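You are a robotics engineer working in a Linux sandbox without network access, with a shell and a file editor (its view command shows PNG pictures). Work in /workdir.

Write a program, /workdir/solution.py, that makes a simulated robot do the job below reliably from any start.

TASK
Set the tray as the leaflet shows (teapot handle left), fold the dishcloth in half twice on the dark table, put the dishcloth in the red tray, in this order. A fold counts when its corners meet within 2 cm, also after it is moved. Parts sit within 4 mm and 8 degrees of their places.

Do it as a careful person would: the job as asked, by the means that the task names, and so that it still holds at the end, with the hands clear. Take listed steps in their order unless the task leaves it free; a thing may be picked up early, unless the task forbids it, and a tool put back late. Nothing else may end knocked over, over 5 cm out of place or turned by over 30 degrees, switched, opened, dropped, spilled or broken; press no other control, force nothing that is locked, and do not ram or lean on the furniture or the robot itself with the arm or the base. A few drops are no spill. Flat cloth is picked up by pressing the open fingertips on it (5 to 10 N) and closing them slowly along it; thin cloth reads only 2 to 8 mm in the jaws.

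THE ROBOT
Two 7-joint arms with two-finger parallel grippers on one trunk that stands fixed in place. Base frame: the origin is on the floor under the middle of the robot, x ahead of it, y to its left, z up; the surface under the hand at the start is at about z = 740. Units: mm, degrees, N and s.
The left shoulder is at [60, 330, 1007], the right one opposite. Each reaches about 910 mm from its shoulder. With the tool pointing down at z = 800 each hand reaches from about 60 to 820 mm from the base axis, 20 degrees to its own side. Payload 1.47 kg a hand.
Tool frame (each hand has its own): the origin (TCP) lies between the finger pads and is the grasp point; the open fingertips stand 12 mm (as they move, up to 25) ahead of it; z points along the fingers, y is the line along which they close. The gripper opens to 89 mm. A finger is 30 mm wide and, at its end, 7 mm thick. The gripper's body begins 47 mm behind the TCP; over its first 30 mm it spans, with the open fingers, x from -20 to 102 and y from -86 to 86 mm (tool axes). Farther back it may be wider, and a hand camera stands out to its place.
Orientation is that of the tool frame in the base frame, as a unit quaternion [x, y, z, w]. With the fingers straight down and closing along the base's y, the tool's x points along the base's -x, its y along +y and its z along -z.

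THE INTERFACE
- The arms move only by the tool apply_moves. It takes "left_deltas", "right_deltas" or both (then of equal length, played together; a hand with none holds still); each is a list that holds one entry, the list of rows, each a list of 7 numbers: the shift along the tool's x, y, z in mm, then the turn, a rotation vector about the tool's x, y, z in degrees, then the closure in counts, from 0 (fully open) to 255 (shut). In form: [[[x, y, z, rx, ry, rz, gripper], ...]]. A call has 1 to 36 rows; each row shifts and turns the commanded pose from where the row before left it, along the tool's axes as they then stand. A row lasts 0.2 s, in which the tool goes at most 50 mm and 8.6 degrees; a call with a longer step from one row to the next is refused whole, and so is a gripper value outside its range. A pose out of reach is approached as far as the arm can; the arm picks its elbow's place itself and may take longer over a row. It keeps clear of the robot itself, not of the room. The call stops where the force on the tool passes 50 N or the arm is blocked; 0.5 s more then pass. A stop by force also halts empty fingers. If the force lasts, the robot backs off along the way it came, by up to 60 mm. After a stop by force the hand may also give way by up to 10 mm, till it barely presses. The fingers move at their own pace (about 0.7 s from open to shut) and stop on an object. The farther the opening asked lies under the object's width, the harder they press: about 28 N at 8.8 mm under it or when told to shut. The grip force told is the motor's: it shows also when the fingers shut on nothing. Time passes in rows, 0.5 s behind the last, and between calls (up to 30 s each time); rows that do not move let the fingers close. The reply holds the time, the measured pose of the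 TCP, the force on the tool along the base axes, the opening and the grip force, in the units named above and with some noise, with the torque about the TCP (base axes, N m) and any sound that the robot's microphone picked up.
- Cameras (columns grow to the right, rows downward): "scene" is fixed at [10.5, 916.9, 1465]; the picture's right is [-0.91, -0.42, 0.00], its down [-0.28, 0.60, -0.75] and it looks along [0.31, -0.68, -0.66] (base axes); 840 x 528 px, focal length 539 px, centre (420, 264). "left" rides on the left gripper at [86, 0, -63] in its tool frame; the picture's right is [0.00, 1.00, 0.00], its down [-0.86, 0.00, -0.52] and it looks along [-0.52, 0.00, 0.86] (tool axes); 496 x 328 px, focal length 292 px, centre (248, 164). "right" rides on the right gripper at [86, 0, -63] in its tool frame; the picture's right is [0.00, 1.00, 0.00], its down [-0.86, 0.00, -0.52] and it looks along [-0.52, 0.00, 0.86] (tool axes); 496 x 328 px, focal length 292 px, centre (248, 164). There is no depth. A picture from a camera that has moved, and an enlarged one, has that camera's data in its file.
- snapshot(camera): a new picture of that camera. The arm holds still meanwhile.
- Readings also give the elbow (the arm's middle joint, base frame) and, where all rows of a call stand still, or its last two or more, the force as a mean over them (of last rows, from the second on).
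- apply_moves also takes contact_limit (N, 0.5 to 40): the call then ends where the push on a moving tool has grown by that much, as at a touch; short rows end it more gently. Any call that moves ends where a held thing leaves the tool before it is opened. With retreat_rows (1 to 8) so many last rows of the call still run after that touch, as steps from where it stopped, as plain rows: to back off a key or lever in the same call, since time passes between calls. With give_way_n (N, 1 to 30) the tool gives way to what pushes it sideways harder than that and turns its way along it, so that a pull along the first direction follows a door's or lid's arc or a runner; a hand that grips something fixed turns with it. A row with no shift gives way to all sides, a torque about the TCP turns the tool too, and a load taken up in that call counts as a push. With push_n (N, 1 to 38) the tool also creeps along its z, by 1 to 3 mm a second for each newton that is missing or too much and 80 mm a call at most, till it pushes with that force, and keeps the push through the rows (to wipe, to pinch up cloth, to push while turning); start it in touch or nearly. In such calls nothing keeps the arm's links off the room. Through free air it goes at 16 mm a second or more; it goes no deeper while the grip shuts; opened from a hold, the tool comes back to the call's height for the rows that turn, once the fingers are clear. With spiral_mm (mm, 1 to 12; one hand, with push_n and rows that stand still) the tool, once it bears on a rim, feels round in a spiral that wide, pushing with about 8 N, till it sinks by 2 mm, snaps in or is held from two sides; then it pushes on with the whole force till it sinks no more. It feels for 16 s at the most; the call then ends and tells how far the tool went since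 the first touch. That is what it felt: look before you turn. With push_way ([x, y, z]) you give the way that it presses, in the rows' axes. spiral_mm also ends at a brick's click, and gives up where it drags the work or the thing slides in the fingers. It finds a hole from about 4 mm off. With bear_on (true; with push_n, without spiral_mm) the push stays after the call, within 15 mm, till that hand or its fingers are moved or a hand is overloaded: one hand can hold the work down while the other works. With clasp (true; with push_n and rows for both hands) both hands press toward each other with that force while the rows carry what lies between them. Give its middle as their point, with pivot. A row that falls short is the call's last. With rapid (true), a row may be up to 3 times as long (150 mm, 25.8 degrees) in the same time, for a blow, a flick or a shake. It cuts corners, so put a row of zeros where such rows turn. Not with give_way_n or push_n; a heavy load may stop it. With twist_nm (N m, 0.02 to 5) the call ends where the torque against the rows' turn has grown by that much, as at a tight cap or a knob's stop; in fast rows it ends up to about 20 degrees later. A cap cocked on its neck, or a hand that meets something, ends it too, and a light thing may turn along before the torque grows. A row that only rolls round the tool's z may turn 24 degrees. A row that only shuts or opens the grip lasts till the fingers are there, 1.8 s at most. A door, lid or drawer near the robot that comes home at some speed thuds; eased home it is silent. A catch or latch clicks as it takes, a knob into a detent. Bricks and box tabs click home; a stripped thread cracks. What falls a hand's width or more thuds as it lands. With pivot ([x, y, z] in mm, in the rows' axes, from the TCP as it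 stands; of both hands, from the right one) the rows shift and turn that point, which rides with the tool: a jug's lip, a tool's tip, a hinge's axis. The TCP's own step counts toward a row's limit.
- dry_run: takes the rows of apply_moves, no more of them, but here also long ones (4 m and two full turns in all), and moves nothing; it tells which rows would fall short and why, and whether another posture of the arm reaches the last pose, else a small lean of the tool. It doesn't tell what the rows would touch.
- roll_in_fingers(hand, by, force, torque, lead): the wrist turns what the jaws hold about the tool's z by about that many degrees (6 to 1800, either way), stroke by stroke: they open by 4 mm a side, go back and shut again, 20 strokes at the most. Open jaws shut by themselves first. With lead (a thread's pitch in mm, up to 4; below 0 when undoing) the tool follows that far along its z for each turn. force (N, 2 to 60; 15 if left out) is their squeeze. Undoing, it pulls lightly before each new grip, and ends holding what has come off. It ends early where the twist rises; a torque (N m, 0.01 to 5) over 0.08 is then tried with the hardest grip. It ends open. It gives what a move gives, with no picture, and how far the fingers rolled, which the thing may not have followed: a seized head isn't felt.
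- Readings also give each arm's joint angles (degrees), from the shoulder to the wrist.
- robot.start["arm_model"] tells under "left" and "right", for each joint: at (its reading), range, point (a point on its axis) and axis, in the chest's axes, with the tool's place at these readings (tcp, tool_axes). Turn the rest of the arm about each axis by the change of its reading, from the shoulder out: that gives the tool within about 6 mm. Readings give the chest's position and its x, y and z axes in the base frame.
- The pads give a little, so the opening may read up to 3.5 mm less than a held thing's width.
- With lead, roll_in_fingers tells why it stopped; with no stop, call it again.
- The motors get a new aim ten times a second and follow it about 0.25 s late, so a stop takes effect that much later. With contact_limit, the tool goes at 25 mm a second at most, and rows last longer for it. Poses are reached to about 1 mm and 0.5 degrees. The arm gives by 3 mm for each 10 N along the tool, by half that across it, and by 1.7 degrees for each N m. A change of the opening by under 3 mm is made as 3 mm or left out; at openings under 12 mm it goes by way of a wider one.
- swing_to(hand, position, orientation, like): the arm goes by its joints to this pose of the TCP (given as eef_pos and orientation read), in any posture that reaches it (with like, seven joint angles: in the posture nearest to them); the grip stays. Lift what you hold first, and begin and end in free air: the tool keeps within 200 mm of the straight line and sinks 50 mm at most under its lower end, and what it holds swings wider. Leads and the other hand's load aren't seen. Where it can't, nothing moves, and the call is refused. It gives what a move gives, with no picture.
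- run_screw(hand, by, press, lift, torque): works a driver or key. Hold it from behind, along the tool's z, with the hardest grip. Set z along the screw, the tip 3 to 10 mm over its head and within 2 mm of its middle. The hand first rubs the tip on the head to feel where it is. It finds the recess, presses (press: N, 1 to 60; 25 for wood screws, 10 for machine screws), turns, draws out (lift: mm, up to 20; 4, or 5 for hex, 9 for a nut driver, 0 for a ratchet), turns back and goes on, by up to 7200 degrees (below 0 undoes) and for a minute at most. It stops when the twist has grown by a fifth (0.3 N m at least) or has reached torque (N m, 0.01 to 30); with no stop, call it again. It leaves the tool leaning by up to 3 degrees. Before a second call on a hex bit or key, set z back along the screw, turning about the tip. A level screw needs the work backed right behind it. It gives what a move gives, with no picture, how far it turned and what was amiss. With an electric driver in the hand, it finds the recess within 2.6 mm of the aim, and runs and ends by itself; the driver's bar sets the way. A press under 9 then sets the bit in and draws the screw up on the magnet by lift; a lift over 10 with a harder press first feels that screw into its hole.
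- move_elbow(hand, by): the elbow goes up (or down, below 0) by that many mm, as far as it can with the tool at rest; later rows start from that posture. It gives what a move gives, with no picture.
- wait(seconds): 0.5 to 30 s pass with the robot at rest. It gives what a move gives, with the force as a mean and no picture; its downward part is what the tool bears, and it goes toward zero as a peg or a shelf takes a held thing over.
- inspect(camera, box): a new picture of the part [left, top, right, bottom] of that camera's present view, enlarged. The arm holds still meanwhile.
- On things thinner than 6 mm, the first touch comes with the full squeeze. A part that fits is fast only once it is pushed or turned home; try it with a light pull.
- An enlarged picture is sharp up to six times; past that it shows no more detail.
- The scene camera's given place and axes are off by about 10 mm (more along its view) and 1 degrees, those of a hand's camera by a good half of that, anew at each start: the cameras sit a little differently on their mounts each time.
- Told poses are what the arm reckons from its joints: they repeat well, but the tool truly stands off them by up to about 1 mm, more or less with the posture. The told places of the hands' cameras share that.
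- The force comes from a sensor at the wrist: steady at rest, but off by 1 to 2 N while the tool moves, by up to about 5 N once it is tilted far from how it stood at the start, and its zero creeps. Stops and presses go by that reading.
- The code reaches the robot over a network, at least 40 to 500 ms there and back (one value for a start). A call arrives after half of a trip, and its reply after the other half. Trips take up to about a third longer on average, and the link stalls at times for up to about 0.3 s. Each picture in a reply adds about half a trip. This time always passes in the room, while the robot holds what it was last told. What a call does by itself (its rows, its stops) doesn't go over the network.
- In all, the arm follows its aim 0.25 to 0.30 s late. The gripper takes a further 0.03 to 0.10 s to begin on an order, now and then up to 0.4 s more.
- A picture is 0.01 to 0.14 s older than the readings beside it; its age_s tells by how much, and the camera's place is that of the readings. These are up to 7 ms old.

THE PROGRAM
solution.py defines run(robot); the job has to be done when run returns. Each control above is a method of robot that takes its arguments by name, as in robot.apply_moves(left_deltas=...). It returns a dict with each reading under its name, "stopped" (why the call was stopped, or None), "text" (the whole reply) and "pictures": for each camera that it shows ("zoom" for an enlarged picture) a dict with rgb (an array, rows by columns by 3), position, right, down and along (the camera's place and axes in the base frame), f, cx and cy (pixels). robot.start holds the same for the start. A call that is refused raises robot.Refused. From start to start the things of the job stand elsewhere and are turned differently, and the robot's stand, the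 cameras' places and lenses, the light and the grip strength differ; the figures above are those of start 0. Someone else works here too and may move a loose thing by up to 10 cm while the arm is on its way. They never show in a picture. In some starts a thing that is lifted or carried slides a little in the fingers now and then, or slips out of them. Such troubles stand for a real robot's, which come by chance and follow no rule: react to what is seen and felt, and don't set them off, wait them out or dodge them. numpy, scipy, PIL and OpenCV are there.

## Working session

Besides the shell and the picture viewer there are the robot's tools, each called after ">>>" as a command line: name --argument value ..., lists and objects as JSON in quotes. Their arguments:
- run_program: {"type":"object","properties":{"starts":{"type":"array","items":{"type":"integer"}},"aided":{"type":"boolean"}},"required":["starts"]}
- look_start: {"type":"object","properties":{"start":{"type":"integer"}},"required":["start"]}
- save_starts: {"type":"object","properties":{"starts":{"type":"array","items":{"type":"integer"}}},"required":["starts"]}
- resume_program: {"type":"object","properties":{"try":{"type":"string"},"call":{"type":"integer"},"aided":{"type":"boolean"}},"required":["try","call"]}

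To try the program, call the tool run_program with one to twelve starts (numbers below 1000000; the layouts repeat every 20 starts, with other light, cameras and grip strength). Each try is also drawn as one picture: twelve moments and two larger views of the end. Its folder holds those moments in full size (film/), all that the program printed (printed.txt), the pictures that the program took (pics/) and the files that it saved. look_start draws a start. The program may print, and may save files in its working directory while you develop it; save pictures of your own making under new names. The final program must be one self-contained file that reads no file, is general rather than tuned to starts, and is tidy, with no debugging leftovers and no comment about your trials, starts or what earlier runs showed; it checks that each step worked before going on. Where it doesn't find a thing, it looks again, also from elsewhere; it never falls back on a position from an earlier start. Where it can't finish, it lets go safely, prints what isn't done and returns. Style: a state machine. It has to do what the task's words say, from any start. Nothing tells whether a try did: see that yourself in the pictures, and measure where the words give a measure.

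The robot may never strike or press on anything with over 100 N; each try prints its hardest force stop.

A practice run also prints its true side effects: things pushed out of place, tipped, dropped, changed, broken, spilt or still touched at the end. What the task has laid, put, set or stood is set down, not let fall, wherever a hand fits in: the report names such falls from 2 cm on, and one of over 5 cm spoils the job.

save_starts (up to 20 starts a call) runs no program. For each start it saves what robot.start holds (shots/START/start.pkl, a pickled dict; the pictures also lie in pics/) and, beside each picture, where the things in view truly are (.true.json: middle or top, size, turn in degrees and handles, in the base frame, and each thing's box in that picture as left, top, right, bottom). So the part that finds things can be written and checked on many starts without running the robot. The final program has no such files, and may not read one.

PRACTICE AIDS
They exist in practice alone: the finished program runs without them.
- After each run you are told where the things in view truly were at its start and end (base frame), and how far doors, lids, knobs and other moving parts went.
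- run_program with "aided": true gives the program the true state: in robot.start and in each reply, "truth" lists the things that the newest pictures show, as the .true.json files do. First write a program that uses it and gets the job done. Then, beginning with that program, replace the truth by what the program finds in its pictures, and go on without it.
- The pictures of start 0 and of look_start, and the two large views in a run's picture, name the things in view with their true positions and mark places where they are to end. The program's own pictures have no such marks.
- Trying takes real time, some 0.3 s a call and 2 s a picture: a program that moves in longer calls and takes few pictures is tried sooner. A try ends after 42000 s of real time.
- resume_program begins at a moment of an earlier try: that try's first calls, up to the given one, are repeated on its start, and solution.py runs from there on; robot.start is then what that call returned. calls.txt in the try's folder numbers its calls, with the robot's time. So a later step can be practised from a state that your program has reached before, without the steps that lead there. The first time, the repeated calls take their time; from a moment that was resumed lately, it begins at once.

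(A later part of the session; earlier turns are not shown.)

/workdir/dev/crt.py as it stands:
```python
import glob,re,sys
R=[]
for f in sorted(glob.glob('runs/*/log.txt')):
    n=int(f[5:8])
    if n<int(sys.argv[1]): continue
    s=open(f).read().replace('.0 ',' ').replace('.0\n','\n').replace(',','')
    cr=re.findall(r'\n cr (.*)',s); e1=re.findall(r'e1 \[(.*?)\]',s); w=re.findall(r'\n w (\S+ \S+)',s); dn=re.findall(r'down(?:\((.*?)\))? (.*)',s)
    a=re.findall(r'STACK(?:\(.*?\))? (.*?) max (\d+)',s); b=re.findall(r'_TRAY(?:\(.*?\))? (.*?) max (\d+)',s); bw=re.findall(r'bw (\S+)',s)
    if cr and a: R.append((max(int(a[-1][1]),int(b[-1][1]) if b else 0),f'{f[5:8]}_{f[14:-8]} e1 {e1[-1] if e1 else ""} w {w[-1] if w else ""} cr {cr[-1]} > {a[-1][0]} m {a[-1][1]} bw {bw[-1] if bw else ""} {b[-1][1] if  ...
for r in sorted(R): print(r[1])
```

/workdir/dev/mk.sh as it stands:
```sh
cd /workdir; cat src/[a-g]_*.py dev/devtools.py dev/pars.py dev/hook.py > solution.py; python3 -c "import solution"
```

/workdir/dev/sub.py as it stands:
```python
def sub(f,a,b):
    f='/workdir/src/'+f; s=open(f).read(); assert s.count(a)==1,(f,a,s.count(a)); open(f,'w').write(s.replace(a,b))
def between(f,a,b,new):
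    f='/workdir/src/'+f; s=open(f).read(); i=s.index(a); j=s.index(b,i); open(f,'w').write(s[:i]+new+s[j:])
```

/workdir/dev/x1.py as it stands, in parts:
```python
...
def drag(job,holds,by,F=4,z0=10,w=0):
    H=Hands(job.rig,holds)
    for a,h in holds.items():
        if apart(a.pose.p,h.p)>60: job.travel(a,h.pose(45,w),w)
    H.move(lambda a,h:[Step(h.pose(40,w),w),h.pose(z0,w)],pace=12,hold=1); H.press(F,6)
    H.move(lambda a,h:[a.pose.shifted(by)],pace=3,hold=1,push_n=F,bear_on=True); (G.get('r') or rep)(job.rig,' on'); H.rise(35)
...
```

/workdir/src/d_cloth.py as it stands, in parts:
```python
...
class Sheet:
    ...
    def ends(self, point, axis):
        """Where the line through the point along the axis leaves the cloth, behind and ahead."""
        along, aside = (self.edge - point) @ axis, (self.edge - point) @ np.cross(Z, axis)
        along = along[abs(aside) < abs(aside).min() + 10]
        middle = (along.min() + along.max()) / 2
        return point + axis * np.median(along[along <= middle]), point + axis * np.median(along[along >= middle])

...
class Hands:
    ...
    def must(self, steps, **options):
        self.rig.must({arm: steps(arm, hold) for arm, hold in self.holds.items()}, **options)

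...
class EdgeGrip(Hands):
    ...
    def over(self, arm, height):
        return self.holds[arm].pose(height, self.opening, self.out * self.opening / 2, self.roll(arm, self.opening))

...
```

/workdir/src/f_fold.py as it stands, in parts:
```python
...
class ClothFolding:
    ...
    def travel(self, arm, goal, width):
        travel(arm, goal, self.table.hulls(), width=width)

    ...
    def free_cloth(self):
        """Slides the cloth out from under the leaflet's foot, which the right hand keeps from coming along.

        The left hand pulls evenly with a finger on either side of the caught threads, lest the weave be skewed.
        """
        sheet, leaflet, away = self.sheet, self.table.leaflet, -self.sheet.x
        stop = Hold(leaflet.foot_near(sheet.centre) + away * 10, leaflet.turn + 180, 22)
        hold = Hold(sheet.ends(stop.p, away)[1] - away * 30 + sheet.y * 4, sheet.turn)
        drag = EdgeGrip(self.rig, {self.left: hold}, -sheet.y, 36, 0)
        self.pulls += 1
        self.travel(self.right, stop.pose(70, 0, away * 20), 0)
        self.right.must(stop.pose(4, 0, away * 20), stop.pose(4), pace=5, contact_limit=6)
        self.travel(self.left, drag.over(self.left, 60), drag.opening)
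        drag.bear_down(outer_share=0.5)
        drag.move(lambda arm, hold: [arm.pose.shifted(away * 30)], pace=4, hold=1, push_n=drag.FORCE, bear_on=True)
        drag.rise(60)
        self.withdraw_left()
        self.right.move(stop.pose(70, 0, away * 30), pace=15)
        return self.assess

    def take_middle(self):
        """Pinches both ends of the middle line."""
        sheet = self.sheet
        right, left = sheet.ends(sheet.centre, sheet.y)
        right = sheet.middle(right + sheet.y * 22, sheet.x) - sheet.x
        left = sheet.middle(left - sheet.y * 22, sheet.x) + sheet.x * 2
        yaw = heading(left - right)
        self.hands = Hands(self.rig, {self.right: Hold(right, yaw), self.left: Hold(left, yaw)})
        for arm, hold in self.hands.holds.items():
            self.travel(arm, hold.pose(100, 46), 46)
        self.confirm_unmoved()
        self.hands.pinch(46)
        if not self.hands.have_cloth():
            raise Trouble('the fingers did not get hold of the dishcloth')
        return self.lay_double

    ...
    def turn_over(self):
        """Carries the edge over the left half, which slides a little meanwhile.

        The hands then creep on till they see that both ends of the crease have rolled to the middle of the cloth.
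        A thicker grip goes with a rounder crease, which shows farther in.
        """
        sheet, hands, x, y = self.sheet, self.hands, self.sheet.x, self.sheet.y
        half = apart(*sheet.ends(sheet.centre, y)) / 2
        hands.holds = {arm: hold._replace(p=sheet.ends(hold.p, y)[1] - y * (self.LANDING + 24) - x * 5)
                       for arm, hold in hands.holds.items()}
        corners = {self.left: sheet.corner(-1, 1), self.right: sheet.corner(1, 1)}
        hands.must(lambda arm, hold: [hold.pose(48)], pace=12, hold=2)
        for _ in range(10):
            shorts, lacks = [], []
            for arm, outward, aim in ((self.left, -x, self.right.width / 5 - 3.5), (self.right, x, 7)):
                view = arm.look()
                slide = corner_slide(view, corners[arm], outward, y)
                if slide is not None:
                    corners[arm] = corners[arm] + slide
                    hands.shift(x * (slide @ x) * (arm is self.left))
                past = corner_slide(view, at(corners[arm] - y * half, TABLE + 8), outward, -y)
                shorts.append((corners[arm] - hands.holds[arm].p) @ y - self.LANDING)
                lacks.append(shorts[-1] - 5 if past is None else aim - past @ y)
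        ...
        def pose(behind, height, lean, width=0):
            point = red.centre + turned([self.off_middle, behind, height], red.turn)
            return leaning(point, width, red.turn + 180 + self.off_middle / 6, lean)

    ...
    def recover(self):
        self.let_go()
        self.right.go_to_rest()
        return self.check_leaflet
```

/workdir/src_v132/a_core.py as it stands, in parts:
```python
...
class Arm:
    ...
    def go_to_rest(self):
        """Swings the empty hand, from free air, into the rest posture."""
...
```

```bash
cd /workdir; cat > /tmp/e.py <<'E'
import sys; sys.path.insert(0,'/workdir/dev')
from sub import *
sub('f_fold.py',"+ sheet.x * 2\n","+ sheet.x * 1.5\n")
sub('f_fold.py',"""        hands.holds = {arm: hold._replace(p=sheet.ends(hold.p, y)[1] - y * (self.LANDING + 24) - x * 5)
""","""        spring = np.interp(self.right.width, [5, 9], [6.5, 2.5])
        hands.holds = {arm: hold._replace(p=sheet.ends(hold.p, y)[1] - y * (self.LANDING + 24) - x * spring)
""")
sub('f_fold.py',"self.right.width / 5 - 3.5","self.right.width / 5 - 2")
sub('f_fold.py',"""        self.travel(self.right, stop.pose(70, 0, away * 20), 0)
        self.right.must(stop.pose(4, 0, away * 20), stop.pose(4), pace=5, contact_limit=6)
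        self.travel(self.left, drag.over(self.left, 60), drag.opening)
""","""        self.right.go_to_rest()
        self.travel(self.left, drag.over(self.left, 60), drag.opening)
        self.travel(self.right, stop.pose(70, 0, away * 20), 0)
        self.right.must(stop.pose(4, 0, away * 20), stop.pose(4), pace=5, contact_limit=6)
""")
E
python3 /tmp/e.py; sh dev/mk.sh; grep -n "meet the other" -r runs/144*/ -l | head; ls runs | tail -3; ls runs/$(ls runs | tail -1)
```

```text
runs/144_start77/log.txt
144_start77
144_start90
144_start97
calls.txt
film
film.png
log.txt
meta.pkl
pics
printed.txt
solution.py
z.png
```

```bash
cd /workdir; cat runs/144_start77/log.txt; grep -n "other arm" runs/144_start77/calls.txt | cut -c1-600
```

```text
TEA 351
STOP 404.4 the move fell short [('left', [313.0, -30.0, 848.0], [35.0, 5.0, 20.0, 132.0, -3.0, 43.0, -101.0])] ['left hand out of reach, approached as far as the arm can: row 23 (row 23: the arm would meet the other arm; short by 22.0 mm and 7.0 degrees)']
TROUBLE free_cloth a move did not get through (the move fell short) 404 pic 70 35.7 0.0 [344.1, 273.3]
e1 [-3, 2, -14, 5] [179.0, 281.0]
 w 5.9 3.5 sh 0
 cr -18.0 -13.0 -5.0 -4.0 -4.0 -3.0 -3.0 / -12.0 -6.0 -0.0 2.0 3.0 2.0 4.0
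 down(2 2) 3 -50 18|5 -51 12|13 -4 -2
STACK(-7 -3) 11 -3 4|9 -11 5|14 -3 -1 max 15 14
 sz 179.0 142.0 st -2.0 9.0 
 bw 3.8
_TRAY 8 -4 5|8 -11 8|11 -5 -2 max 15 13
 sz 173.0 140.0 st -5.0 10.0 
```

>>> run_program --starts '[37,20,22,23,24,25,26,30,32,33,34,36]' --aided true

```text
start 37: the program ran to its end; ended at 789 s after 410 calls; force stops 0; side effects: none; picture: runs/145_start37/film.png
truly, at the start (base frame, mm): clay teapot middle [321.0, 373.0, 772.0], turned 178.0 degrees; tea strainer middle [252.0, 240.0, 758.0], turned 30.0 degrees; teapot lid middle [259.0, 61.0, 756.0], turned 88.0 degrees; green tea caddy middle [300.0, 145.0, 775.0], turned 61.0 degrees; caddy lid middle [342.0, 68.0, 750.0], turned 90.0 degrees; tasting cup middle [366.0, 505.0, 765.0], turned -35.0 degrees; tasting cup middle [478.0, 514.0, 765.0], turned -155.0 degrees; tasting cup middle [460.0, 422.0, 765.0], turned -156.0 degrees; tasting cup middle [706.0, 375.0, 765.0], turned 77.0 degrees; dishcloth middle [437.0, -130.0, 741.0], its own corners [[260.0, 12.0, 741.0], [261.0, -261.0, 741.0], [605.0, -265.0, 741.0], [603.0, 9.0, 742.0]], 100% lying open; dark table top [530.0, 0.0, 740.0], turned -90.0 degrees; towel basket top [400.0, -400.0, 745.0], turned -90.0 degrees; bamboo tea tray middle [485.0, 225.0, 748.0], turned -90.0 degrees; tea tray leaflet middle [718.0, 90.0, 873.0], turned -96.0 degrees
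truly, at the end (base frame, mm): clay teapot middle [532.0, 271.0, 780.0], turned -180.0 degrees; tea strainer middle [520.0, 244.0, 796.0], turned -12.0 degrees; teapot lid middle [521.0, 245.0, 823.0], turned 167.0 degrees; green tea caddy middle [526.0, 137.0, 783.0], turned 41.0 degrees; caddy lid middle [526.0, 137.0, 814.0], turned 102.0 degrees; tasting cup middle [434.0, 194.0, 773.0], turned -164.0 degrees; tasting cup middle [433.0, 258.0, 773.0], turned 134.0 degrees; tasting cup middle [434.0, 129.0, 773.0], turned 164.0 degrees; tasting cup middle [433.0, 322.0, 773.0], turned 66.0 degrees; dishcloth middle [398.0, -404.0, 750.0], its own corners [[320.0, -331.0, 748.0], [316.0, -340.0, 753.0], [314.0, -349.0, 754.0], [331.0, -336.0, 746.0]], 27% lying open; dark table top [530.0, 0.0, 740.0], turned -90.0 degrees; towel basket top [400.0, -400.0, 745.0], turned -90.0 degrees; red tray middle [400.0, -400.0, 755.0], turned -90.0 degrees; bamboo tea tray middle [485.0, 225.0, 748.0], turned -90.0 degrees
survey: the cup was not found
carry: a move did not get through (stopped in row 13 (left hand): the held thing left the tool; the commanded pose is now the measured one)
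carry: a move did not get through (stopped in row 11 (left hand): the held thing left the tool; the commanded pose is now the measured one)
Done.

start 20: the program ran to its end; ended at 575 s after 291 calls; force stops 0; side effects: none; picture: runs/145_start20/film.png
truly, at the start (base frame, mm): clay teapot middle [306.0, 307.0, 772.0], turned 4.0 degrees; tea strainer middle [249.0, 138.0, 758.0], turned 90.0 degrees; teapot lid middle [247.0, 55.0, 756.0], turned 78.0 degrees; green tea caddy middle [328.0, 167.0, 775.0], turned 87.0 degrees; caddy lid middle [338.0, 66.0, 750.0], turned 70.0 degrees; tasting cup middle [541.0, 436.0, 765.0], turned 134.0 degrees; tasting cup middle [256.0, 472.0, 765.0], turned -59.0 degrees; tasting cup middle [371.0, 447.0, 765.0], turned 74.0 degrees; tasting cup middle [432.0, 537.0, 765.0], turned -119.0 degrees; dishcloth middle [378.0, -134.0, 741.0], its own corners [[205.0, 13.0, 741.0], [200.0, -261.0, 741.0], [543.0, -273.0, 741.0], [548.0, 1.0, 742.0]], 100% lying open; dark table top [530.0, 0.0, 740.0], turned -90.0 degrees; towel basket top [400.0, -400.0, 745.0], turned -90.0 degrees; bamboo tea tray middle [485.0, 225.0, 748.0], turned -90.0 degrees; red tray middle [400.0, -400.0, 755.0], turned -90.0 degrees; tea tray leaflet middle [755.0, 148.0, 873.0], turned -90.0 degrees
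truly, at the end (base frame, mm): clay teapot middle [532.0, 271.0, 780.0], turned 179.0 degrees; tea strainer middle [519.0, 244.0, 796.0], turned 98.0 degrees; teapot lid middle [519.0, 244.0, 823.0], turned 135.0 degrees; green tea caddy middle [525.0, 136.0, 783.0], turned 77.0 degrees; caddy lid middle [526.0, 136.0, 814.0], turned 80.0 degrees; tasting cup middle [433.0, 192.0, 773.0], turned 14.0 degrees; tasting cup middle [433.0, 256.0, 773.0], turned 31.0 degrees; tasting cup middle [433.0, 129.0, 773.0], turned 23.0 degrees; tasting cup middle [433.0, 320.0, 773.0], turned -59.0 degrees; dishcloth middle [391.0, -403.0, 749.0], its own corners [[302.0, -345.0, 748.0], [303.0, -349.0, 753.0], [304.0, -361.0, 755.0], [313.0, -348.0, 746.0]], 27% lying open; dark table top [530.0, 0.0, 740.0], turned -90.0 degrees; towel basket top [400.0, -400.0, 745.0], turned -90.0 degrees; red tray middle [400.0, -400.0, 755.0], turned -90.0 degrees; bamboo tea tray middle [485.0, 225.0, 748.0], turned -90.0 degrees
Done.

start 22: the program ran to its end; ended at 562 s after 314 calls; force stops 0; side effects: none; picture: runs/145_start22/film.png
truly, at the start (base frame, mm): clay teapot middle [375.0, 211.0, 772.0], turned -2.0 degrees; tea strainer middle [344.0, 62.0, 758.0], turned 84.0 degrees; teapot lid middle [353.0, -33.0, 756.0], turned 116.0 degrees; green tea caddy middle [441.0, 55.0, 775.0], turned 96.0 degrees; caddy lid middle [507.0, -53.0, 750.0], turned 87.0 degrees; tasting cup middle [590.0, 319.0, 765.0], turned 133.0 degrees; tasting cup middle [591.0, 432.0, 765.0], turned -9.0 degrees; tasting cup middle [502.0, 367.0, 765.0], turned 27.0 degrees; tasting cup middle [339.0, 375.0, 765.0], turned -117.0 degrees; dishcloth middle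 [491.0, -248.0, 741.0], its own corners [[317.0, -104.0, 741.0], [314.0, -377.0, 741.0], [657.0, -386.0, 741.0], [660.0, -112.0, 742.0]], 100% lying open; dark table top [630.0, -100.0, 740.0], turned -90.0 degrees; bamboo tea tray middle [585.0, 125.0, 748.0], turned -90.0 degrees; red tray middle [500.0, -500.0, 755.0], turned -90.0 degrees; tea tray leaflet middle [826.0, 163.0, 873.0], turned -94.0 degrees
truly, at the end (base frame, mm): clay teapot middle [631.0, 171.0, 780.0], turned 179.0 degrees; teapot lid middle [619.0, 145.0, 823.0], turned -174.0 degrees; green tea caddy middle [626.0, 37.0, 783.0], turned 87.0 degrees; caddy lid middle [626.0, 37.0, 814.0], turned 139.0 degrees; tasting cup middle [533.0, 30.0, 773.0], turned 102.0 degrees; tasting cup middle [533.0, 157.0, 773.0], turned -69.0 degrees; tasting cup middle [533.0, 93.0, 773.0], turned -83.0 degrees; tasting cup middle [532.0, 221.0, 773.0], turned -38.0 degrees; dishcloth middle [496.0, -504.0, 751.0], its own corners [[408.0, -444.0, 747.0], [411.0, -442.0, 760.0], [410.0, -457.0, 753.0], [420.0, -446.0, 746.0]], 27% lying open; dark table top [630.0, -100.0, 740.0], turned -90.0 degrees; red tray middle [500.0, -500.0, 755.0], turned -90.0 degrees; bamboo tea tray middle [585.0, 125.0, 748.0], turned -90.0 degrees
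lay_in_tray: a move did not get through (stopped in row 4 (right hand): the held thing left the tool; the commanded pose is now the measured one)
Done.

start 23: the program ran to its end; ended at 522 s after 298 calls; force stops 0; side effects: none; picture: runs/145_start23/film.png
truly, at the start (base frame, mm): clay teapot middle [342.0, 243.0, 772.0], turned 0.0 degrees; tea strainer middle [280.0, 109.0, 758.0], turned 87.0 degrees; teapot lid middle [292.0, 17.0, 756.0], turned 76.0 degrees; green tea caddy middle [379.0, 102.0, 775.0], turned -90.0 degrees; caddy lid middle [397.0, 20.0, 750.0], turned 89.0 degrees; tasting cup middle [560.0, 429.0, 765.0], turned 93.0 degrees; tasting cup middle [354.0, 486.0, 765.0], turned -78.0 degrees; tasting cup middle [367.0, 405.0, 765.0], turned -51.0 degrees; tasting cup middle [637.0, 383.0, 765.0], turned -152.0 degrees; dishcloth middle [498.0, -189.0, 741.0], its own corners [[325.0, -43.0, 741.0], [320.0, -317.0, 741.0], [663.0, -329.0, 741.0], [668.0, -55.0, 742.0]], 100% lying open; dark table top [580.0, -50.0, 740.0], turned -90.0 degrees; towel basket top [450.0, -450.0, 745.0], turned -90.0 degrees; tea tray leaflet middle [799.0, 195.0, 873.0], turned -89.0 degrees; bamboo tea tray middle [535.0, 175.0, 748.0], turned -90.0 degrees; red tray middle [450.0, -450.0, 755.0], turned -90.0 degrees
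truly, at the end (base frame, mm): clay teapot middle [582.0, 222.0, 780.0], turned 179.0 degrees; teapot lid middle [571.0, 196.0, 823.0], turned 156.0 degrees; green tea caddy middle [576.0, 87.0, 783.0], turned -90.0 degrees; caddy lid middle [576.0, 87.0, 814.0], turned 79.0 degrees; tasting cup middle [483.0, 207.0, 773.0], turned -148.0 degrees; tasting cup middle [483.0, 270.0, 773.0], turned -18.0 degrees; tasting cup middle [484.0, 144.0, 773.0], turned 159.0 degrees; tasting cup middle [483.0, 80.0, 773.0], turned 38.0 degrees; dishcloth middle [451.0, -452.0, 749.0], its own corners [[364.0, -385.0, 748.0], [368.0, -388.0, 755.0], [371.0, -397.0, 754.0], [374.0, -390.0, 746.0]], 28% lying open; dark table top [580.0, -50.0, 740.0], turned -90.0 degrees; towel basket top [450.0, -450.0, 745.0], turned -90.0 degrees; red tray middle [450.0, -450.0, 755.0], turned -90.0 degrees; bamboo tea tray middle [535.0, 175.0, 748.0], turned -90.0 degrees; red end cap middle [450.0, 735.0, 753.0], turned 90.0 degrees
Done.

start 24: the program ran to its end; ended at 582 s after 316 calls; force stops 0; side effects: none; picture: runs/145_start24/film.png
truly, at the start (base frame, mm): clay teapot middle [306.0, 282.0, 772.0], turned 1.0 degrees; tea strainer middle [260.0, 161.0, 758.0], turned 88.0 degrees; teapot lid middle [259.0, 69.0, 756.0], turned 83.0 degrees; green tea caddy middle [342.0, 138.0, 775.0], turned 87.0 degrees; caddy lid middle [339.0, 51.0, 750.0], turned 96.0 degrees; tasting cup middle [383.0, 508.0, 765.0], turned -138.0 degrees; tasting cup middle [430.0, 422.0, 765.0], turned 107.0 degrees; tasting cup middle [284.0, 417.0, 765.0], turned 106.0 degrees; tasting cup middle [510.0, 487.0, 765.0], turned 70.0 degrees; dishcloth middle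 [372.0, -136.0, 741.0], its own corners [[195.0, 4.0, 741.0], [198.0, -269.0, 741.0], [541.0, -270.0, 741.0], [537.0, 3.0, 742.0]], 100% lying open; dark table top [530.0, 0.0, 740.0], turned -90.0 degrees; towel basket top [400.0, -400.0, 745.0], turned -90.0 degrees; bamboo tea tray middle [485.0, 225.0, 748.0], turned -90.0 degrees; red tray middle [400.0, -400.0, 755.0], turned -90.0 degrees; tea tray leaflet middle [685.0, 293.0, 873.0], turned -90.0 degrees
truly, at the end (base frame, mm): clay teapot middle [531.0, 271.0, 780.0], turned 179.0 degrees; teapot lid middle [520.0, 245.0, 823.0], turned -177.0 degrees; green tea caddy middle [525.0, 137.0, 783.0], turned -23.0 degrees; caddy lid middle [526.0, 137.0, 814.0], turned 66.0 degrees; tasting cup middle [433.0, 322.0, 773.0], turned -92.0 degrees; tasting cup middle [433.0, 129.0, 773.0], turned 66.0 degrees; tasting cup middle [433.0, 193.0, 773.0], turned -14.0 degrees; tasting cup middle [433.0, 257.0, 773.0], turned 60.0 degrees; dishcloth middle [403.0, -402.0, 749.0], its own corners [[319.0, -331.0, 748.0], [322.0, -335.0, 755.0], [327.0, -343.0, 755.0], [328.0, -336.0, 746.0]], 27% lying open; dark table top [530.0, 0.0, 740.0], turned -90.0 degrees; towel basket top [400.0, -400.0, 745.0], turned -90.0 degrees; red tray middle [400.0, -400.0, 755.0], turned -90.0 degrees; bamboo tea tray middle [485.0, 225.0, 748.0], turned -90.0 degrees; tea tray leaflet middle [685.0, 293.0, 873.0], turned -90.0 degrees
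grip: the cup is not where it was
Done.

start 25: the program ran to its end; ended at 462 s after 262 calls; force stops 0; side effects: none; picture: runs/145_start25/film.png
truly, at the start (base frame, mm): clay teapot middle [386.0, 216.0, 772.0], turned -7.0 degrees; tea strainer middle [338.0, 55.0, 758.0], turned 78.0 degrees; teapot lid middle [352.0, -30.0, 756.0], turned 93.0 degrees; green tea caddy middle [577.0, -61.0, 775.0], turned 97.0 degrees; caddy lid middle [438.0, 27.0, 750.0], turned 71.0 degrees; tasting cup middle [504.0, 313.0, 765.0], turned 44.0 degrees; tasting cup middle [345.0, 348.0, 765.0], turned 137.0 degrees; tasting cup middle [607.0, 304.0, 765.0], turned -170.0 degrees; tasting cup middle [635.0, 379.0, 765.0], turned -80.0 degrees; dishcloth middle [478.0, -239.0, 741.0], its own corners [[303.0, -96.0, 741.0], [302.0, -369.0, 741.0], [645.0, -376.0, 741.0], [646.0, -103.0, 742.0]], 100% lying open; dark table top [630.0, -100.0, 740.0], turned -90.0 degrees; towel basket top [500.0, -500.0, 745.0], turned -90.0 degrees; bamboo tea tray middle [585.0, 125.0, 748.0], turned -90.0 degrees; red tray middle [500.0, -500.0, 755.0], turned -90.0 degrees
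truly, at the end (base frame, mm): clay teapot middle [627.0, 158.0, 780.0], turned -178.0 degrees; teapot lid middle [615.0, 130.0, 823.0], turned 125.0 degrees; tasting cup middle [345.0, 348.0, 765.0], turned 137.0 degrees; tasting cup middle [501.0, 367.0, 764.0], turned 82.0 degrees; dishcloth middle [478.0, -239.0, 741.0], its own corners [[303.0, -96.0, 741.0], [302.0, -369.0, 741.0], [645.0, -376.0, 741.0], [646.0, -103.0, 742.0]], 100% lying open; towel basket top [500.0, -500.0, 745.0], turned -90.0 degrees; red tray middle [500.0, -500.0, 755.0], turned -90.0 degrees; red end cap middle [500.0, 685.0, 753.0], turned 90.0 degrees; orange offer flag middle [580.0, 700.0, 773.0], turned -90.0 degrees; red end cap middle [500.0, 740.0, 753.0], turned 90.0 degrees; bamboo tea tray middle [582.0, 108.0, 748.0], turned -87.0 degrees
carry: a move did not get through (stopped in row 17 (left hand): the held thing left the tool; the commanded pose is now the measured one)
survey: the cup was not found
survey: the cup was not found
survey: the cup was not found
Not done: the cup is not set; the cup is not set; the first fold's corners do not meet; the second fold's corners do not meet; the dishcloth is not in the red tray.

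start 26: the program ran to its end; ended at 694 s after 329 calls; force stops 0; side effects: none; picture: runs/145_start26/film.png
truly, at the start (base frame, mm): clay teapot middle [292.0, 293.0, 772.0], turned 0.0 degrees; tea strainer middle [292.0, 444.0, 758.0], turned -4.0 degrees; teapot lid middle [262.0, 75.0, 756.0], turned -103.0 degrees; green tea caddy middle [349.0, 153.0, 775.0], turned 77.0 degrees; caddy lid middle [274.0, 165.0, 750.0], turned 89.0 degrees; tasting cup middle [631.0, 499.0, 765.0], turned -167.0 degrees; tasting cup middle [471.0, 522.0, 765.0], turned 70.0 degrees; tasting cup middle [381.0, 528.0, 765.0], turned -154.0 degrees; tasting cup middle [420.0, 424.0, 765.0], turned 22.0 degrees; dishcloth middle [378.0, -126.0, 741.0], its own corners [[189.0, -3.0, 741.0], [217.0, -274.0, 741.0], [559.0, -244.0, 741.0], [530.0, 28.0, 742.0]], 100% lying open; dark table top [530.0, 0.0, 740.0], turned -90.0 degrees; bamboo tea tray middle [485.0, 225.0, 748.0], turned -90.0 degrees; tea tray leaflet middle [701.0, 210.0, 873.0], turned -87.0 degrees; red tray middle [400.0, -400.0, 755.0], turned -90.0 degrees
truly, at the end (base frame, mm): clay teapot middle [532.0, 271.0, 780.0], turned 178.0 degrees; teapot lid middle [518.0, 244.0, 823.0], turned -13.0 degrees; green tea caddy middle [525.0, 137.0, 783.0], turned 66.0 degrees; caddy lid middle [526.0, 137.0, 814.0], turned 127.0 degrees; tasting cup middle [432.0, 321.0, 773.0], turned 173.0 degrees; tasting cup middle [432.0, 193.0, 773.0], turned -80.0 degrees; tasting cup middle [432.0, 256.0, 773.0], turned -54.0 degrees; tasting cup middle [432.0, 129.0, 773.0], turned -18.0 degrees; dishcloth middle [395.0, -398.0, 749.0], its own corners [[299.0, -345.0, 748.0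], [312.0, -340.0, 752.0], [308.0, -351.0, 754.0], [307.0, -348.0, 746.0]], 28% lying open; dark table top [530.0, 0.0, 740.0], turned -90.0 degrees; towel basket top [400.0, -400.0, 745.0], turned -90.0 degrees; red tray middle [400.0, -400.0, 755.0], turned -90.0 degrees; bamboo tea tray middle [485.0, 225.0, 748.0], turned -90.0 degrees; tea tray leaflet middle [701.0, 210.0, 873.0], turned -87.0 degrees
grip: the caddy lid is not where it was
Done.

start 30: the program ran to its end; ended at 585 s after 325 calls; force stops 0; side effects: none; picture: runs/145_start30/film.png
truly, at the start (base frame, mm): clay teapot middle [274.0, 381.0, 772.0], turned -10.0 degrees; tea strainer middle [231.0, 251.0, 758.0], turned 99.0 degrees; teapot lid middle [244.0, 170.0, 756.0], turned 87.0 degrees; green tea caddy middle [549.0, 506.0, 775.0], turned -78.0 degrees; caddy lid middle [341.0, 224.0, 750.0], turned 95.0 degrees; tasting cup middle [314.0, 514.0, 765.0], turned -79.0 degrees; tasting cup middle [650.0, 605.0, 765.0], turned -61.0 degrees; tasting cup middle [459.0, 543.0, 765.0], turned 46.0 degrees; tasting cup middle [344.0, 623.0, 765.0], turned 60.0 degrees; dishcloth middle [428.0, -33.0, 741.0], its own corners [[243.0, 98.0, 741.0], [261.0, -175.0, 741.0], [604.0, -158.0, 741.0], [586.0, 115.0, 742.0]], 100% lying open; dark table top [530.0, 100.0, 740.0], turned -90.0 degrees; bamboo tea tray middle [485.0, 325.0, 748.0], turned -90.0 degrees; tea tray leaflet middle [721.0, 326.0, 873.0], turned -96.0 degrees
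truly, at the end (base frame, mm): clay teapot middle [532.0, 372.0, 780.0], turned -179.0 degrees; tea strainer middle [520.0, 345.0, 796.0], turned 119.0 degrees; teapot lid middle [520.0, 345.0, 823.0], turned 128.0 degrees; green tea caddy middle [525.0, 237.0, 783.0], turned -138.0 degrees; caddy lid middle [525.0, 237.0, 814.0], turned 105.0 degrees; tasting cup middle [433.0, 229.0, 773.0], turned -148.0 degrees; tasting cup middle [432.0, 422.0, 773.0], turned -61.0 degrees; tasting cup middle [433.0, 293.0, 773.0], turned -83.0 degrees; tasting cup middle [433.0, 357.0, 773.0], turned 137.0 degrees; dishcloth middle [420.0, -291.0, 750.0], its own corners [[356.0, -207.0, 748.0], [359.0, -206.0, 766.0], [351.0, -226.0, 753.0], [365.0, -211.0, 746.0]], 29% lying open; dark table top [530.0, 100.0, 740.0], turned -90.0 degrees; towel basket top [400.0, -300.0, 745.0], turned -90.0 degrees; bamboo tea tray middle [485.0, 325.0, 748.0], turned -90.0 degrees; red tray middle [400.0, -300.0, 755.0], turned -90.0 degrees; tea tray leaflet middle [721.0, 326.0, 873.0], turned -96.0 degrees
take_stack: the fingers did not get hold of the folded dishcloth
Done.

start 32: the program ran to its end; ended at 485 s after 213 calls; force stops 0; side effects: none; picture: runs/145_start32/film.png
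truly, at the start (base frame, mm): clay teapot middle [309.0, 374.0, 772.0], turned -1.0 degrees; tea strainer middle [246.0, 189.0, 758.0], turned 69.0 degrees; teapot lid middle [267.0, 101.0, 756.0], turned 89.0 degrees; green tea caddy middle [342.0, 191.0, 775.0], turned 100.0 degrees; caddy lid middle [350.0, 109.0, 750.0], turned 85.0 degrees; tasting cup middle [265.0, 505.0, 765.0], turned 41.0 degrees; tasting cup middle [435.0, 468.0, 765.0], turned 103.0 degrees; tasting cup middle [453.0, 573.0, 765.0], turned -117.0 degrees; tasting cup middle [639.0, 484.0, 765.0], turned 52.0 degrees; dishcloth middle [370.0, -79.0, 741.0], its own corners [[199.0, 69.0, 741.0], [191.0, -205.0, 741.0], [533.0, -221.0, 741.0], [541.0, 53.0, 742.0]], 100% lying open; dark table top [530.0, 50.0, 740.0], turned -90.0 degrees; bamboo tea tray middle [485.0, 275.0, 748.0], turned -90.0 degrees; tea tray leaflet middle [752.0, 202.0, 873.0], turned -87.0 degrees; red tray middle [400.0, -350.0, 755.0], turned -90.0 degrees
truly, at the end (base frame, mm): clay teapot middle [532.0, 323.0, 780.0], turned -180.0 degrees; tea strainer middle [519.0, 296.0, 796.0], turned 107.0 degrees; teapot lid middle [519.0, 296.0, 823.0], turned 179.0 degrees; green tea caddy middle [525.0, 188.0, 783.0], turned 88.0 degrees; caddy lid middle [520.0, 189.0, 822.0], turned 16.0 degrees; tasting cup middle [265.0, 505.0, 765.0], turned 41.0 degrees; tasting cup middle [435.0, 468.0, 765.0], turned 103.0 degrees; tasting cup middle [453.0, 573.0, 765.0], turned -117.0 degrees; tasting cup middle [639.0, 484.0, 765.0], turned 52.0 degrees; dishcloth middle [370.0, -79.0, 741.0], its own corners [[199.0, 69.0, 741.0], [191.0, -205.0, 741.0], [533.0, -221.0, 741.0], [541.0, 53.0, 742.0]], 100%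 lying open; dark table top [530.0, 50.0, 740.0], turned -90.0 degrees; towel basket top [400.0, -350.0, 745.0], turned -90.0 degrees; bamboo tea tray middle [485.0, 275.0, 748.0], turned -90.0 degrees; red tray middle [400.0, -350.0, 755.0], turned -90.0 degrees; tea tray leaflet middle [752.0, 202.0, 873.0], turned -87.0 degrees
carry: a move did not get through (stopped in row 9 (left hand): the held thing left the tool; the commanded pose is now the measured one)
check: the caddy lid is not where it was set
survey: the caddy lid was not found
survey: the caddy lid was not found
Not done: the caddy lid is not set; the cup is not set; the cup is not set; the cup is not set; the cup is not set; the first fold's corners do not meet; the second fold's corners do not meet; the dishcloth is not in the red tray.

start 33: the program ran to its end; ended at 614 s after 331 calls; force stops 0; side effects: none; picture: runs/145_start33/film.png
truly, at the start (base frame, mm): clay teapot middle [390.0, 189.0, 772.0], turned 8.0 degrees; tea strainer middle [340.0, 51.0, 758.0], turned 86.0 degrees; teapot lid middle [352.0, -31.0, 756.0], turned 77.0 degrees; green tea caddy middle [459.0, 329.0, 775.0], turned 45.0 degrees; caddy lid middle [443.0, -57.0, 750.0], turned 99.0 degrees; tasting cup middle [448.0, 44.0, 765.0], turned -40.0 degrees; tasting cup middle [720.0, 437.0, 765.0], turned 57.0 degrees; tasting cup middle [565.0, 303.0, 765.0], turned 85.0 degrees; tasting cup middle [360.0, 340.0, 765.0], turned -176.0 degrees; dishcloth middle [511.0, -225.0, 741.0], its own corners [[339.0, -79.0, 741.0], [333.0, -352.0, 741.0], [676.0, -365.0, 741.0], [681.0, -92.0, 742.0]], 100% lying open; dark table top [630.0, -100.0, 740.0], turned -90.0 degrees; towel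 basket top [500.0, -500.0, 745.0], turned -90.0 degrees; bamboo tea tray middle [585.0, 125.0, 748.0], turned -90.0 degrees
truly, at the end (base frame, mm): clay teapot middle [632.0, 172.0, 780.0], turned 179.0 degrees; teapot lid middle [619.0, 144.0, 823.0], turned 107.0 degrees; green tea caddy middle [625.0, 37.0, 783.0], turned -4.0 degrees; caddy lid middle [626.0, 37.0, 814.0], turned 129.0 degrees; tasting cup middle [533.0, 220.0, 773.0], turned 137.0 degrees; tasting cup middle [533.0, 92.0, 773.0], turned -25.0 degrees; tasting cup middle [533.0, 157.0, 773.0], turned 133.0 degrees; dishcloth middle [500.0, -502.0, 750.0], its own corners [[412.0, -437.0, 748.0], [420.0, -436.0, 755.0], [414.0, -452.0, 752.0], [423.0, -439.0, 746.0]], 27% lying open; towel basket top [500.0, -500.0, 745.0], turned -90.0 degrees; red tray middle [500.0, -500.0, 755.0], turned -90.0 degrees; red end cap middle [500.0, 685.0, 753.0], turned 90.0 degrees; orange offer flag middle [580.0, 700.0, 773.0], turned -90.0 degrees; red end cap middle [500.0, 740.0, 753.0], turned 90.0 degrees; bamboo tea tray middle [585.0, 125.0, 748.0], turned -90.0 degrees
grip: the teapot is not where it was
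Done.

start 34: the program ran to its end; ended at 644 s after 312 calls; force stops 0; side effects: none; picture: runs/145_start34/film.png
truly, at the start (base frame, mm): clay teapot middle [271.0, 303.0, 772.0], turned 4.0 degrees; tea strainer middle [247.0, 175.0, 758.0], turned 94.0 degrees; teapot lid middle [251.0, 66.0, 756.0], turned 104.0 degrees; green tea caddy middle [336.0, 170.0, 775.0], turned 93.0 degrees; caddy lid middle [352.0, 74.0, 750.0], turned 79.0 degrees; tasting cup middle [304.0, 458.0, 765.0], turned 5.0 degrees; tasting cup middle [396.0, 458.0, 765.0], turned 99.0 degrees; tasting cup middle [492.0, 535.0, 765.0], turned 172.0 degrees; tasting cup middle [624.0, 448.0, 765.0], turned 69.0 degrees; dishcloth middle [389.0, -140.0, 741.0], its own corners [[216.0, 5.0, 741.0], [211.0, -268.0, 741.0], [554.0, -279.0, 741.0], [559.0, -6.0, 742.0]], 100% lying open; dark table top [530.0, 0.0, 740.0], turned -90.0 degrees; towel basket top [400.0, -400.0, 745.0], turned -90.0 degrees; bamboo tea tray middle [485.0, 225.0, 748.0], turned -90.0 degrees; tea tray leaflet middle [719.0, 122.0, 873.0], turned -100.0 degrees; red tray middle [400.0, -400.0, 755.0], turned -90.0 degrees
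truly, at the end (base frame, mm): clay teapot middle [532.0, 271.0, 780.0], turned 177.0 degrees; teapot lid middle [518.0, 245.0, 823.0], turned 175.0 degrees; green tea caddy middle [525.0, 137.0, 783.0], turned 83.0 degrees; caddy lid middle [526.0, 137.0, 814.0], turned 69.0 degrees; tasting cup middle [432.0, 194.0, 773.0], turned -136.0 degrees; tasting cup middle [433.0, 130.0, 773.0], turned 48.0 degrees; tasting cup middle [432.0, 322.0, 773.0], turned -128.0 degrees; tasting cup middle [433.0, 258.0, 773.0], turned -171.0 degrees; dishcloth middle [405.0, -403.0, 749.0], its own corners [[323.0, -330.0, 747.0], [335.0, -333.0, 750.0], [334.0, -338.0, 752.0], [331.0, -337.0, 746.0]], 27% lying open; dark table top [530.0, 0.0, 740.0], turned -90.0 degrees; towel basket top [400.0, -400.0, 745.0], turned -90.0 degrees; red tray middle [400.0, -400.0, 755.0], turned -90.0 degrees; bamboo tea tray middle [485.0, 225.0, 748.0], turned -90.0 degrees
Done.

start 36: the program ran to its end; ended at 628 s after 348 calls; force stops 0; side effects: none; picture: runs/145_start36/film.png
truly, at the start (base frame, mm): clay teapot middle [411.0, 280.0, 772.0], turned -1.0 degrees; tea strainer middle [344.0, 159.0, 758.0], turned 100.0 degrees; teapot lid middle [352.0, 78.0, 756.0], turned 87.0 degrees; green tea caddy middle [447.0, 143.0, 775.0], turned 93.0 degrees; caddy lid middle [433.0, 55.0, 750.0], turned 81.0 degrees; tasting cup middle [353.0, 433.0, 765.0], turned 66.0 degrees; tasting cup middle [583.0, 520.0, 765.0], turned -10.0 degrees; tasting cup middle [582.0, 414.0, 765.0], turned -98.0 degrees; tasting cup middle [445.0, 468.0, 765.0], turned -119.0 degrees; dishcloth middle [528.0, -133.0, 741.0], its own corners [[346.0, 1.0, 741.0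], [359.0, -272.0, 741.0], [702.0, -261.0, 741.0], [689.0, 12.0, 742.0]], 100% lying open; dark table top [630.0, 0.0, 740.0], turned -90.0 degrees; towel basket top [500.0, -400.0, 745.0], turned -90.0 degrees; bamboo tea tray middle [585.0, 225.0, 748.0], turned -90.0 degrees; red tray middle [500.0, -400.0, 755.0], turned -90.0 degrees
truly, at the end (base frame, mm): clay teapot middle [633.0, 271.0, 780.0], turned 178.0 degrees; teapot lid middle [620.0, 246.0, 823.0], turned -114.0 degrees; dishcloth middle [500.0, -401.0, 749.0], its own corners [[416.0, -332.0, 748.0], [419.0, -335.0, 752.0], [419.0, -347.0, 752.0], [425.0, -336.0, 746.0]], 28% lying open; towel basket top [500.0, -400.0, 745.0], turned -90.0 degrees; red tray middle [500.0, -400.0, 755.0], turned -90.0 degrees; bamboo tea tray middle [585.0, 225.0, 748.0], turned -90.0 degrees
carry: a move did not get through (stopped in row 5 (left hand): the held thing left the tool; the commanded pose is now the measured one)
grip: the teapot lid is not where it was
Done.
```

```bash
cd /workdir; python3 dev/crt.py 145; for s in 37 25 32 30 22 36; do echo == $s; cut -c1-200 runs/145_start$s/log.txt; done
```

```text
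145_34 e1 -3 2 -12 4 w 8.3 12.7 cr -16 -12 -2 -2 -1 -0 -0 -2 -2 / -14 -4 1 1 3 6 6 6 12 > 8 3 6|9 -2 7|11 -5 -2 m 12 bw 4.7 14
145_23 e1 -6 1 -12 3 w 6.5 13.2 cr -18 -14 -7 -2 -0 -2 -1 / -18 -5 -2 0 2 8 11 > 2 3 9|6 -6 8|13 -1 -1 m 15 bw 4.1 15
145_36 e1 -6 3 -11 4 w 6.4 3.6 cr -10 -5 -4 -4 -2 / 6 8 8 9 10 > 3 -1 6|4 -10 7|11 -2 -2 m 13 bw 4 15
145_24 e1 -4 1 -12 2 w 8.4 13.2 cr -18 -14 -4 -3 0 / -16 -4 -2 2 4 > 2 -4 9|6 -10 8|11 -2 -1 m 14 bw 4.4 16
145_20 e1 -5 1 -12 2 w 6.5 5.8 cr -16 -16 -12 -3 / -4 -4 4 14 > 0 1 7|3 -12 8|12 -2 -2 m 16 bw 3.6 18
145_22 e1 1 0 -13 1 w 6 3.2 cr -14 -14 -10 -2 / -8 -2 6 14 > 1 0 15|-2 -11 13|13 -1 0 m 22 bw 2.8 17
145_33 e1 -3 0 -12 2 w 6.9 4.8 cr -16 -12 -2 -1 / -5 -3 2 8 > 1 3 13|-4 -14 7|12 0 -1 m 22 bw 2.8 17
145_30 e1 -4 1 -11 1 w 6.8 8.8 cr -20 -14 -12 -5 -2 -2 / -16 -2 -1 5 9 18 > 4 11 8|8 -3 5|11 -2 -1 m 17 bw 2.4 25
145_37 e1 -3 2 -14 4 w 6 3.2 cr -18 -16 -10 -5 -4 / -11 -2 3 10 12 > -6 -6 7|-8 -15 9|14 -3 -1 m 26 bw 4.4 22
145_26 e1 6 1 -7 1 w 6.4 10 cr -18 -14 -6 -2 2 / -14 -4 1 0 10 > 18 22 2|15 10 4|8 -1 -2 m 28 bw 6.8 14
== 37
TROUBLE survey the cup was not found 87 pic 17 88.8 88.8 None
TROUBLE carry a move did not get through (stopped in row 13 (left hand): the held thing left the tool; t 181 pic 37 48.4 88.8 [0.1, 1.1, 0.0, 0]
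TROUBLE carry a move did not get through (stopped in row 11 (left hand): the held thing left the tool; t 304 pic 62 39.6 88.8 [0.3, 0.3, -0.0, 0]
slide caddy lid 83 [0.0, 0.0, 3.6] err [0.3, -0.5, 0.3, 0]
TEA 520
e1 [-3, 2, -14, 4] [179.0, 280.0]
 w 6.0 3.2 sh 0
 cr -18.0 -16.0 -10.0 -5.0 -4.0 / -11.0 -2.0 3.0 10.0 12.0
 down(-4 2) 4 -45 19|7 -46 12|14 -3 -1
STACK(-2 -1) -6 -6 7|-8 -15 9|14 -3 -1 max 26 25
 sz 187.0 143.0 st 2.0 9.0 
 bw 4.4
_TRAY -4 -9 5|-6 -18 6|11 -5 -2 max 22 21
 sz 179.0 140.0 st 8.0 14.0 
== 25
TROUBLE carry a move did not get through (stopped in row 17 (left hand): the held thing left the tool; t 273 pic 54 36.8 88.8 [0.6, -1.2, -0.0, 0]
TROUBLE survey the cup was not found 336 pic 69 88.8 88.8 [134.6, 11.8, 9.0, 88]
TROUBLE survey the cup was not found 395 pic 84 88.8 88.8 [134.6, 11.8, 9.0, 88]
TROUBLE survey the cup was not found 456 pic 99 88.8 88.8 [134.6, 11.8, 9.0, 88]
== 32
TROUBLE carry a move did not get through (stopped in row 9 (left hand): the held thing left the tool; th 222 pic 36 40.9 88.7 [1.0, 0.3, 0.0, 0]
slide caddy lid 54 [0.0, 0.0, 0.0] err [5.0, -2.1, 15.0, 25]
TROUBLE check the caddy lid is not where it was set 323 pic 55 59.9 88.7 [4.6, -2.0, 3.0, 19]
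TROUBLE survey the caddy lid was not found 400 pic 70 88.7 88.7 [4.6, -2.0, 3.0, 19]
TROUBLE survey the caddy lid was not found 477 pic 85 88.7 88.7 [4.6, -2.0, 3.0, 19]
== 30
TEA 321
e1 [-4, 1, -11, 1] [176.0, 282.0]
 w 6.8 8.8 sh 0
 cr -20.0 -14.0 -12.0 -5.0 -2.0 -2.0 / -16.0 -2.0 -1.0 5.0 9.0 18.0
 down(-2 4) 1 -47 16|7 -46 10|11 -1 -2
STACK(1 0) 5 12 8|9 -2 6|12 -1 -1 max 17 14
 sz 175.0 145.0 st -2.0 16.0 
TROUBLE take_stack the fingers did not get hold of the folded dishcloth 490 pic 89 44.4 0.0 [175.0, 145.0]
STACK(1 6) 4 11 8|8 -3 5|11 -2 -1 max 17 14
 sz 176.0 143.0 st -2.0 14.0 
 bw 2.4
_TRAY 3 1 18|-5 -19 5|9 -4 -2 max 25 21
 sz 171.0 156.0 st 0.0 -4.0 
== 22
slide caddy lid 36 [0.0, 0.0, 7.0] err [-0.1, -0.1, 0.4, 0]
TEA 299
e1 [1, 0, -13, 1] [179.0, 282.0]
 w 6.0 3.2 sh 0
 cr -14.0 -14.0 -10.0 -2.0 / -8.0 -2.0 6.0 14.0
 down(-3 -3) 5 -47 19|10 -45 9|14 0 -2
STACK(9 20) 3 3 15|1 -5 12|13 -1 0 max 18 13
 sz 180.0 144.0 st 1.0 8.0 
 bw 6.4
TROUBLE lay_in_tray a move did not get through (stopped in row 4 (right hand): the held thing left the tool; t 470 pic 84 43.6 0.0 [179.9, 143.7]
STACK(-1 1) 1 0 15|-2 -11 13|13 -1 0 max 22 18
 sz 177.0 144.0 st 2.0 9.0 
 bw 2.8
_TRAY 3 2 13|2 -13 6|12 -2 -1 max 17 15
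 sz 174.0 147.0 st -0.0 11.0 
== 36
TROUBLE carry a move did not get through (stopped in row 5 (left hand): the held thing left the tool; th 72 pic 15 58.0 88.8 [-0.5, 0.6, -0.0, 1, 0]
TROUBLE grip the teapot lid is not where it was 179 pic 37 34.4 88.8 [-15.0, -57.6, 0.0, 0]
TEA 412
e1 [-6, 3, -11, 4] [178.0, 287.0]
 w 6.4 3.6 sh 0
 cr -10.0 -5.0 -4.0 -4.0 -2.0 / 6.0 8.0 8.0 9.0 10.0
 down(3 -8) -1 -48 18|9 -49 13|11 -3 -2
STACK(2 -2) 3 -1 6|4 -10 7|11 -2 -2 max 13 11
 sz 177.0 143.0 st -1.0 9.0 
 bw 4.0
_TRAY 3 -3 4|3 -15 4|9 -4 -2 max 15 15
 sz 175.0 141.0 st -1.0 11.0 
```

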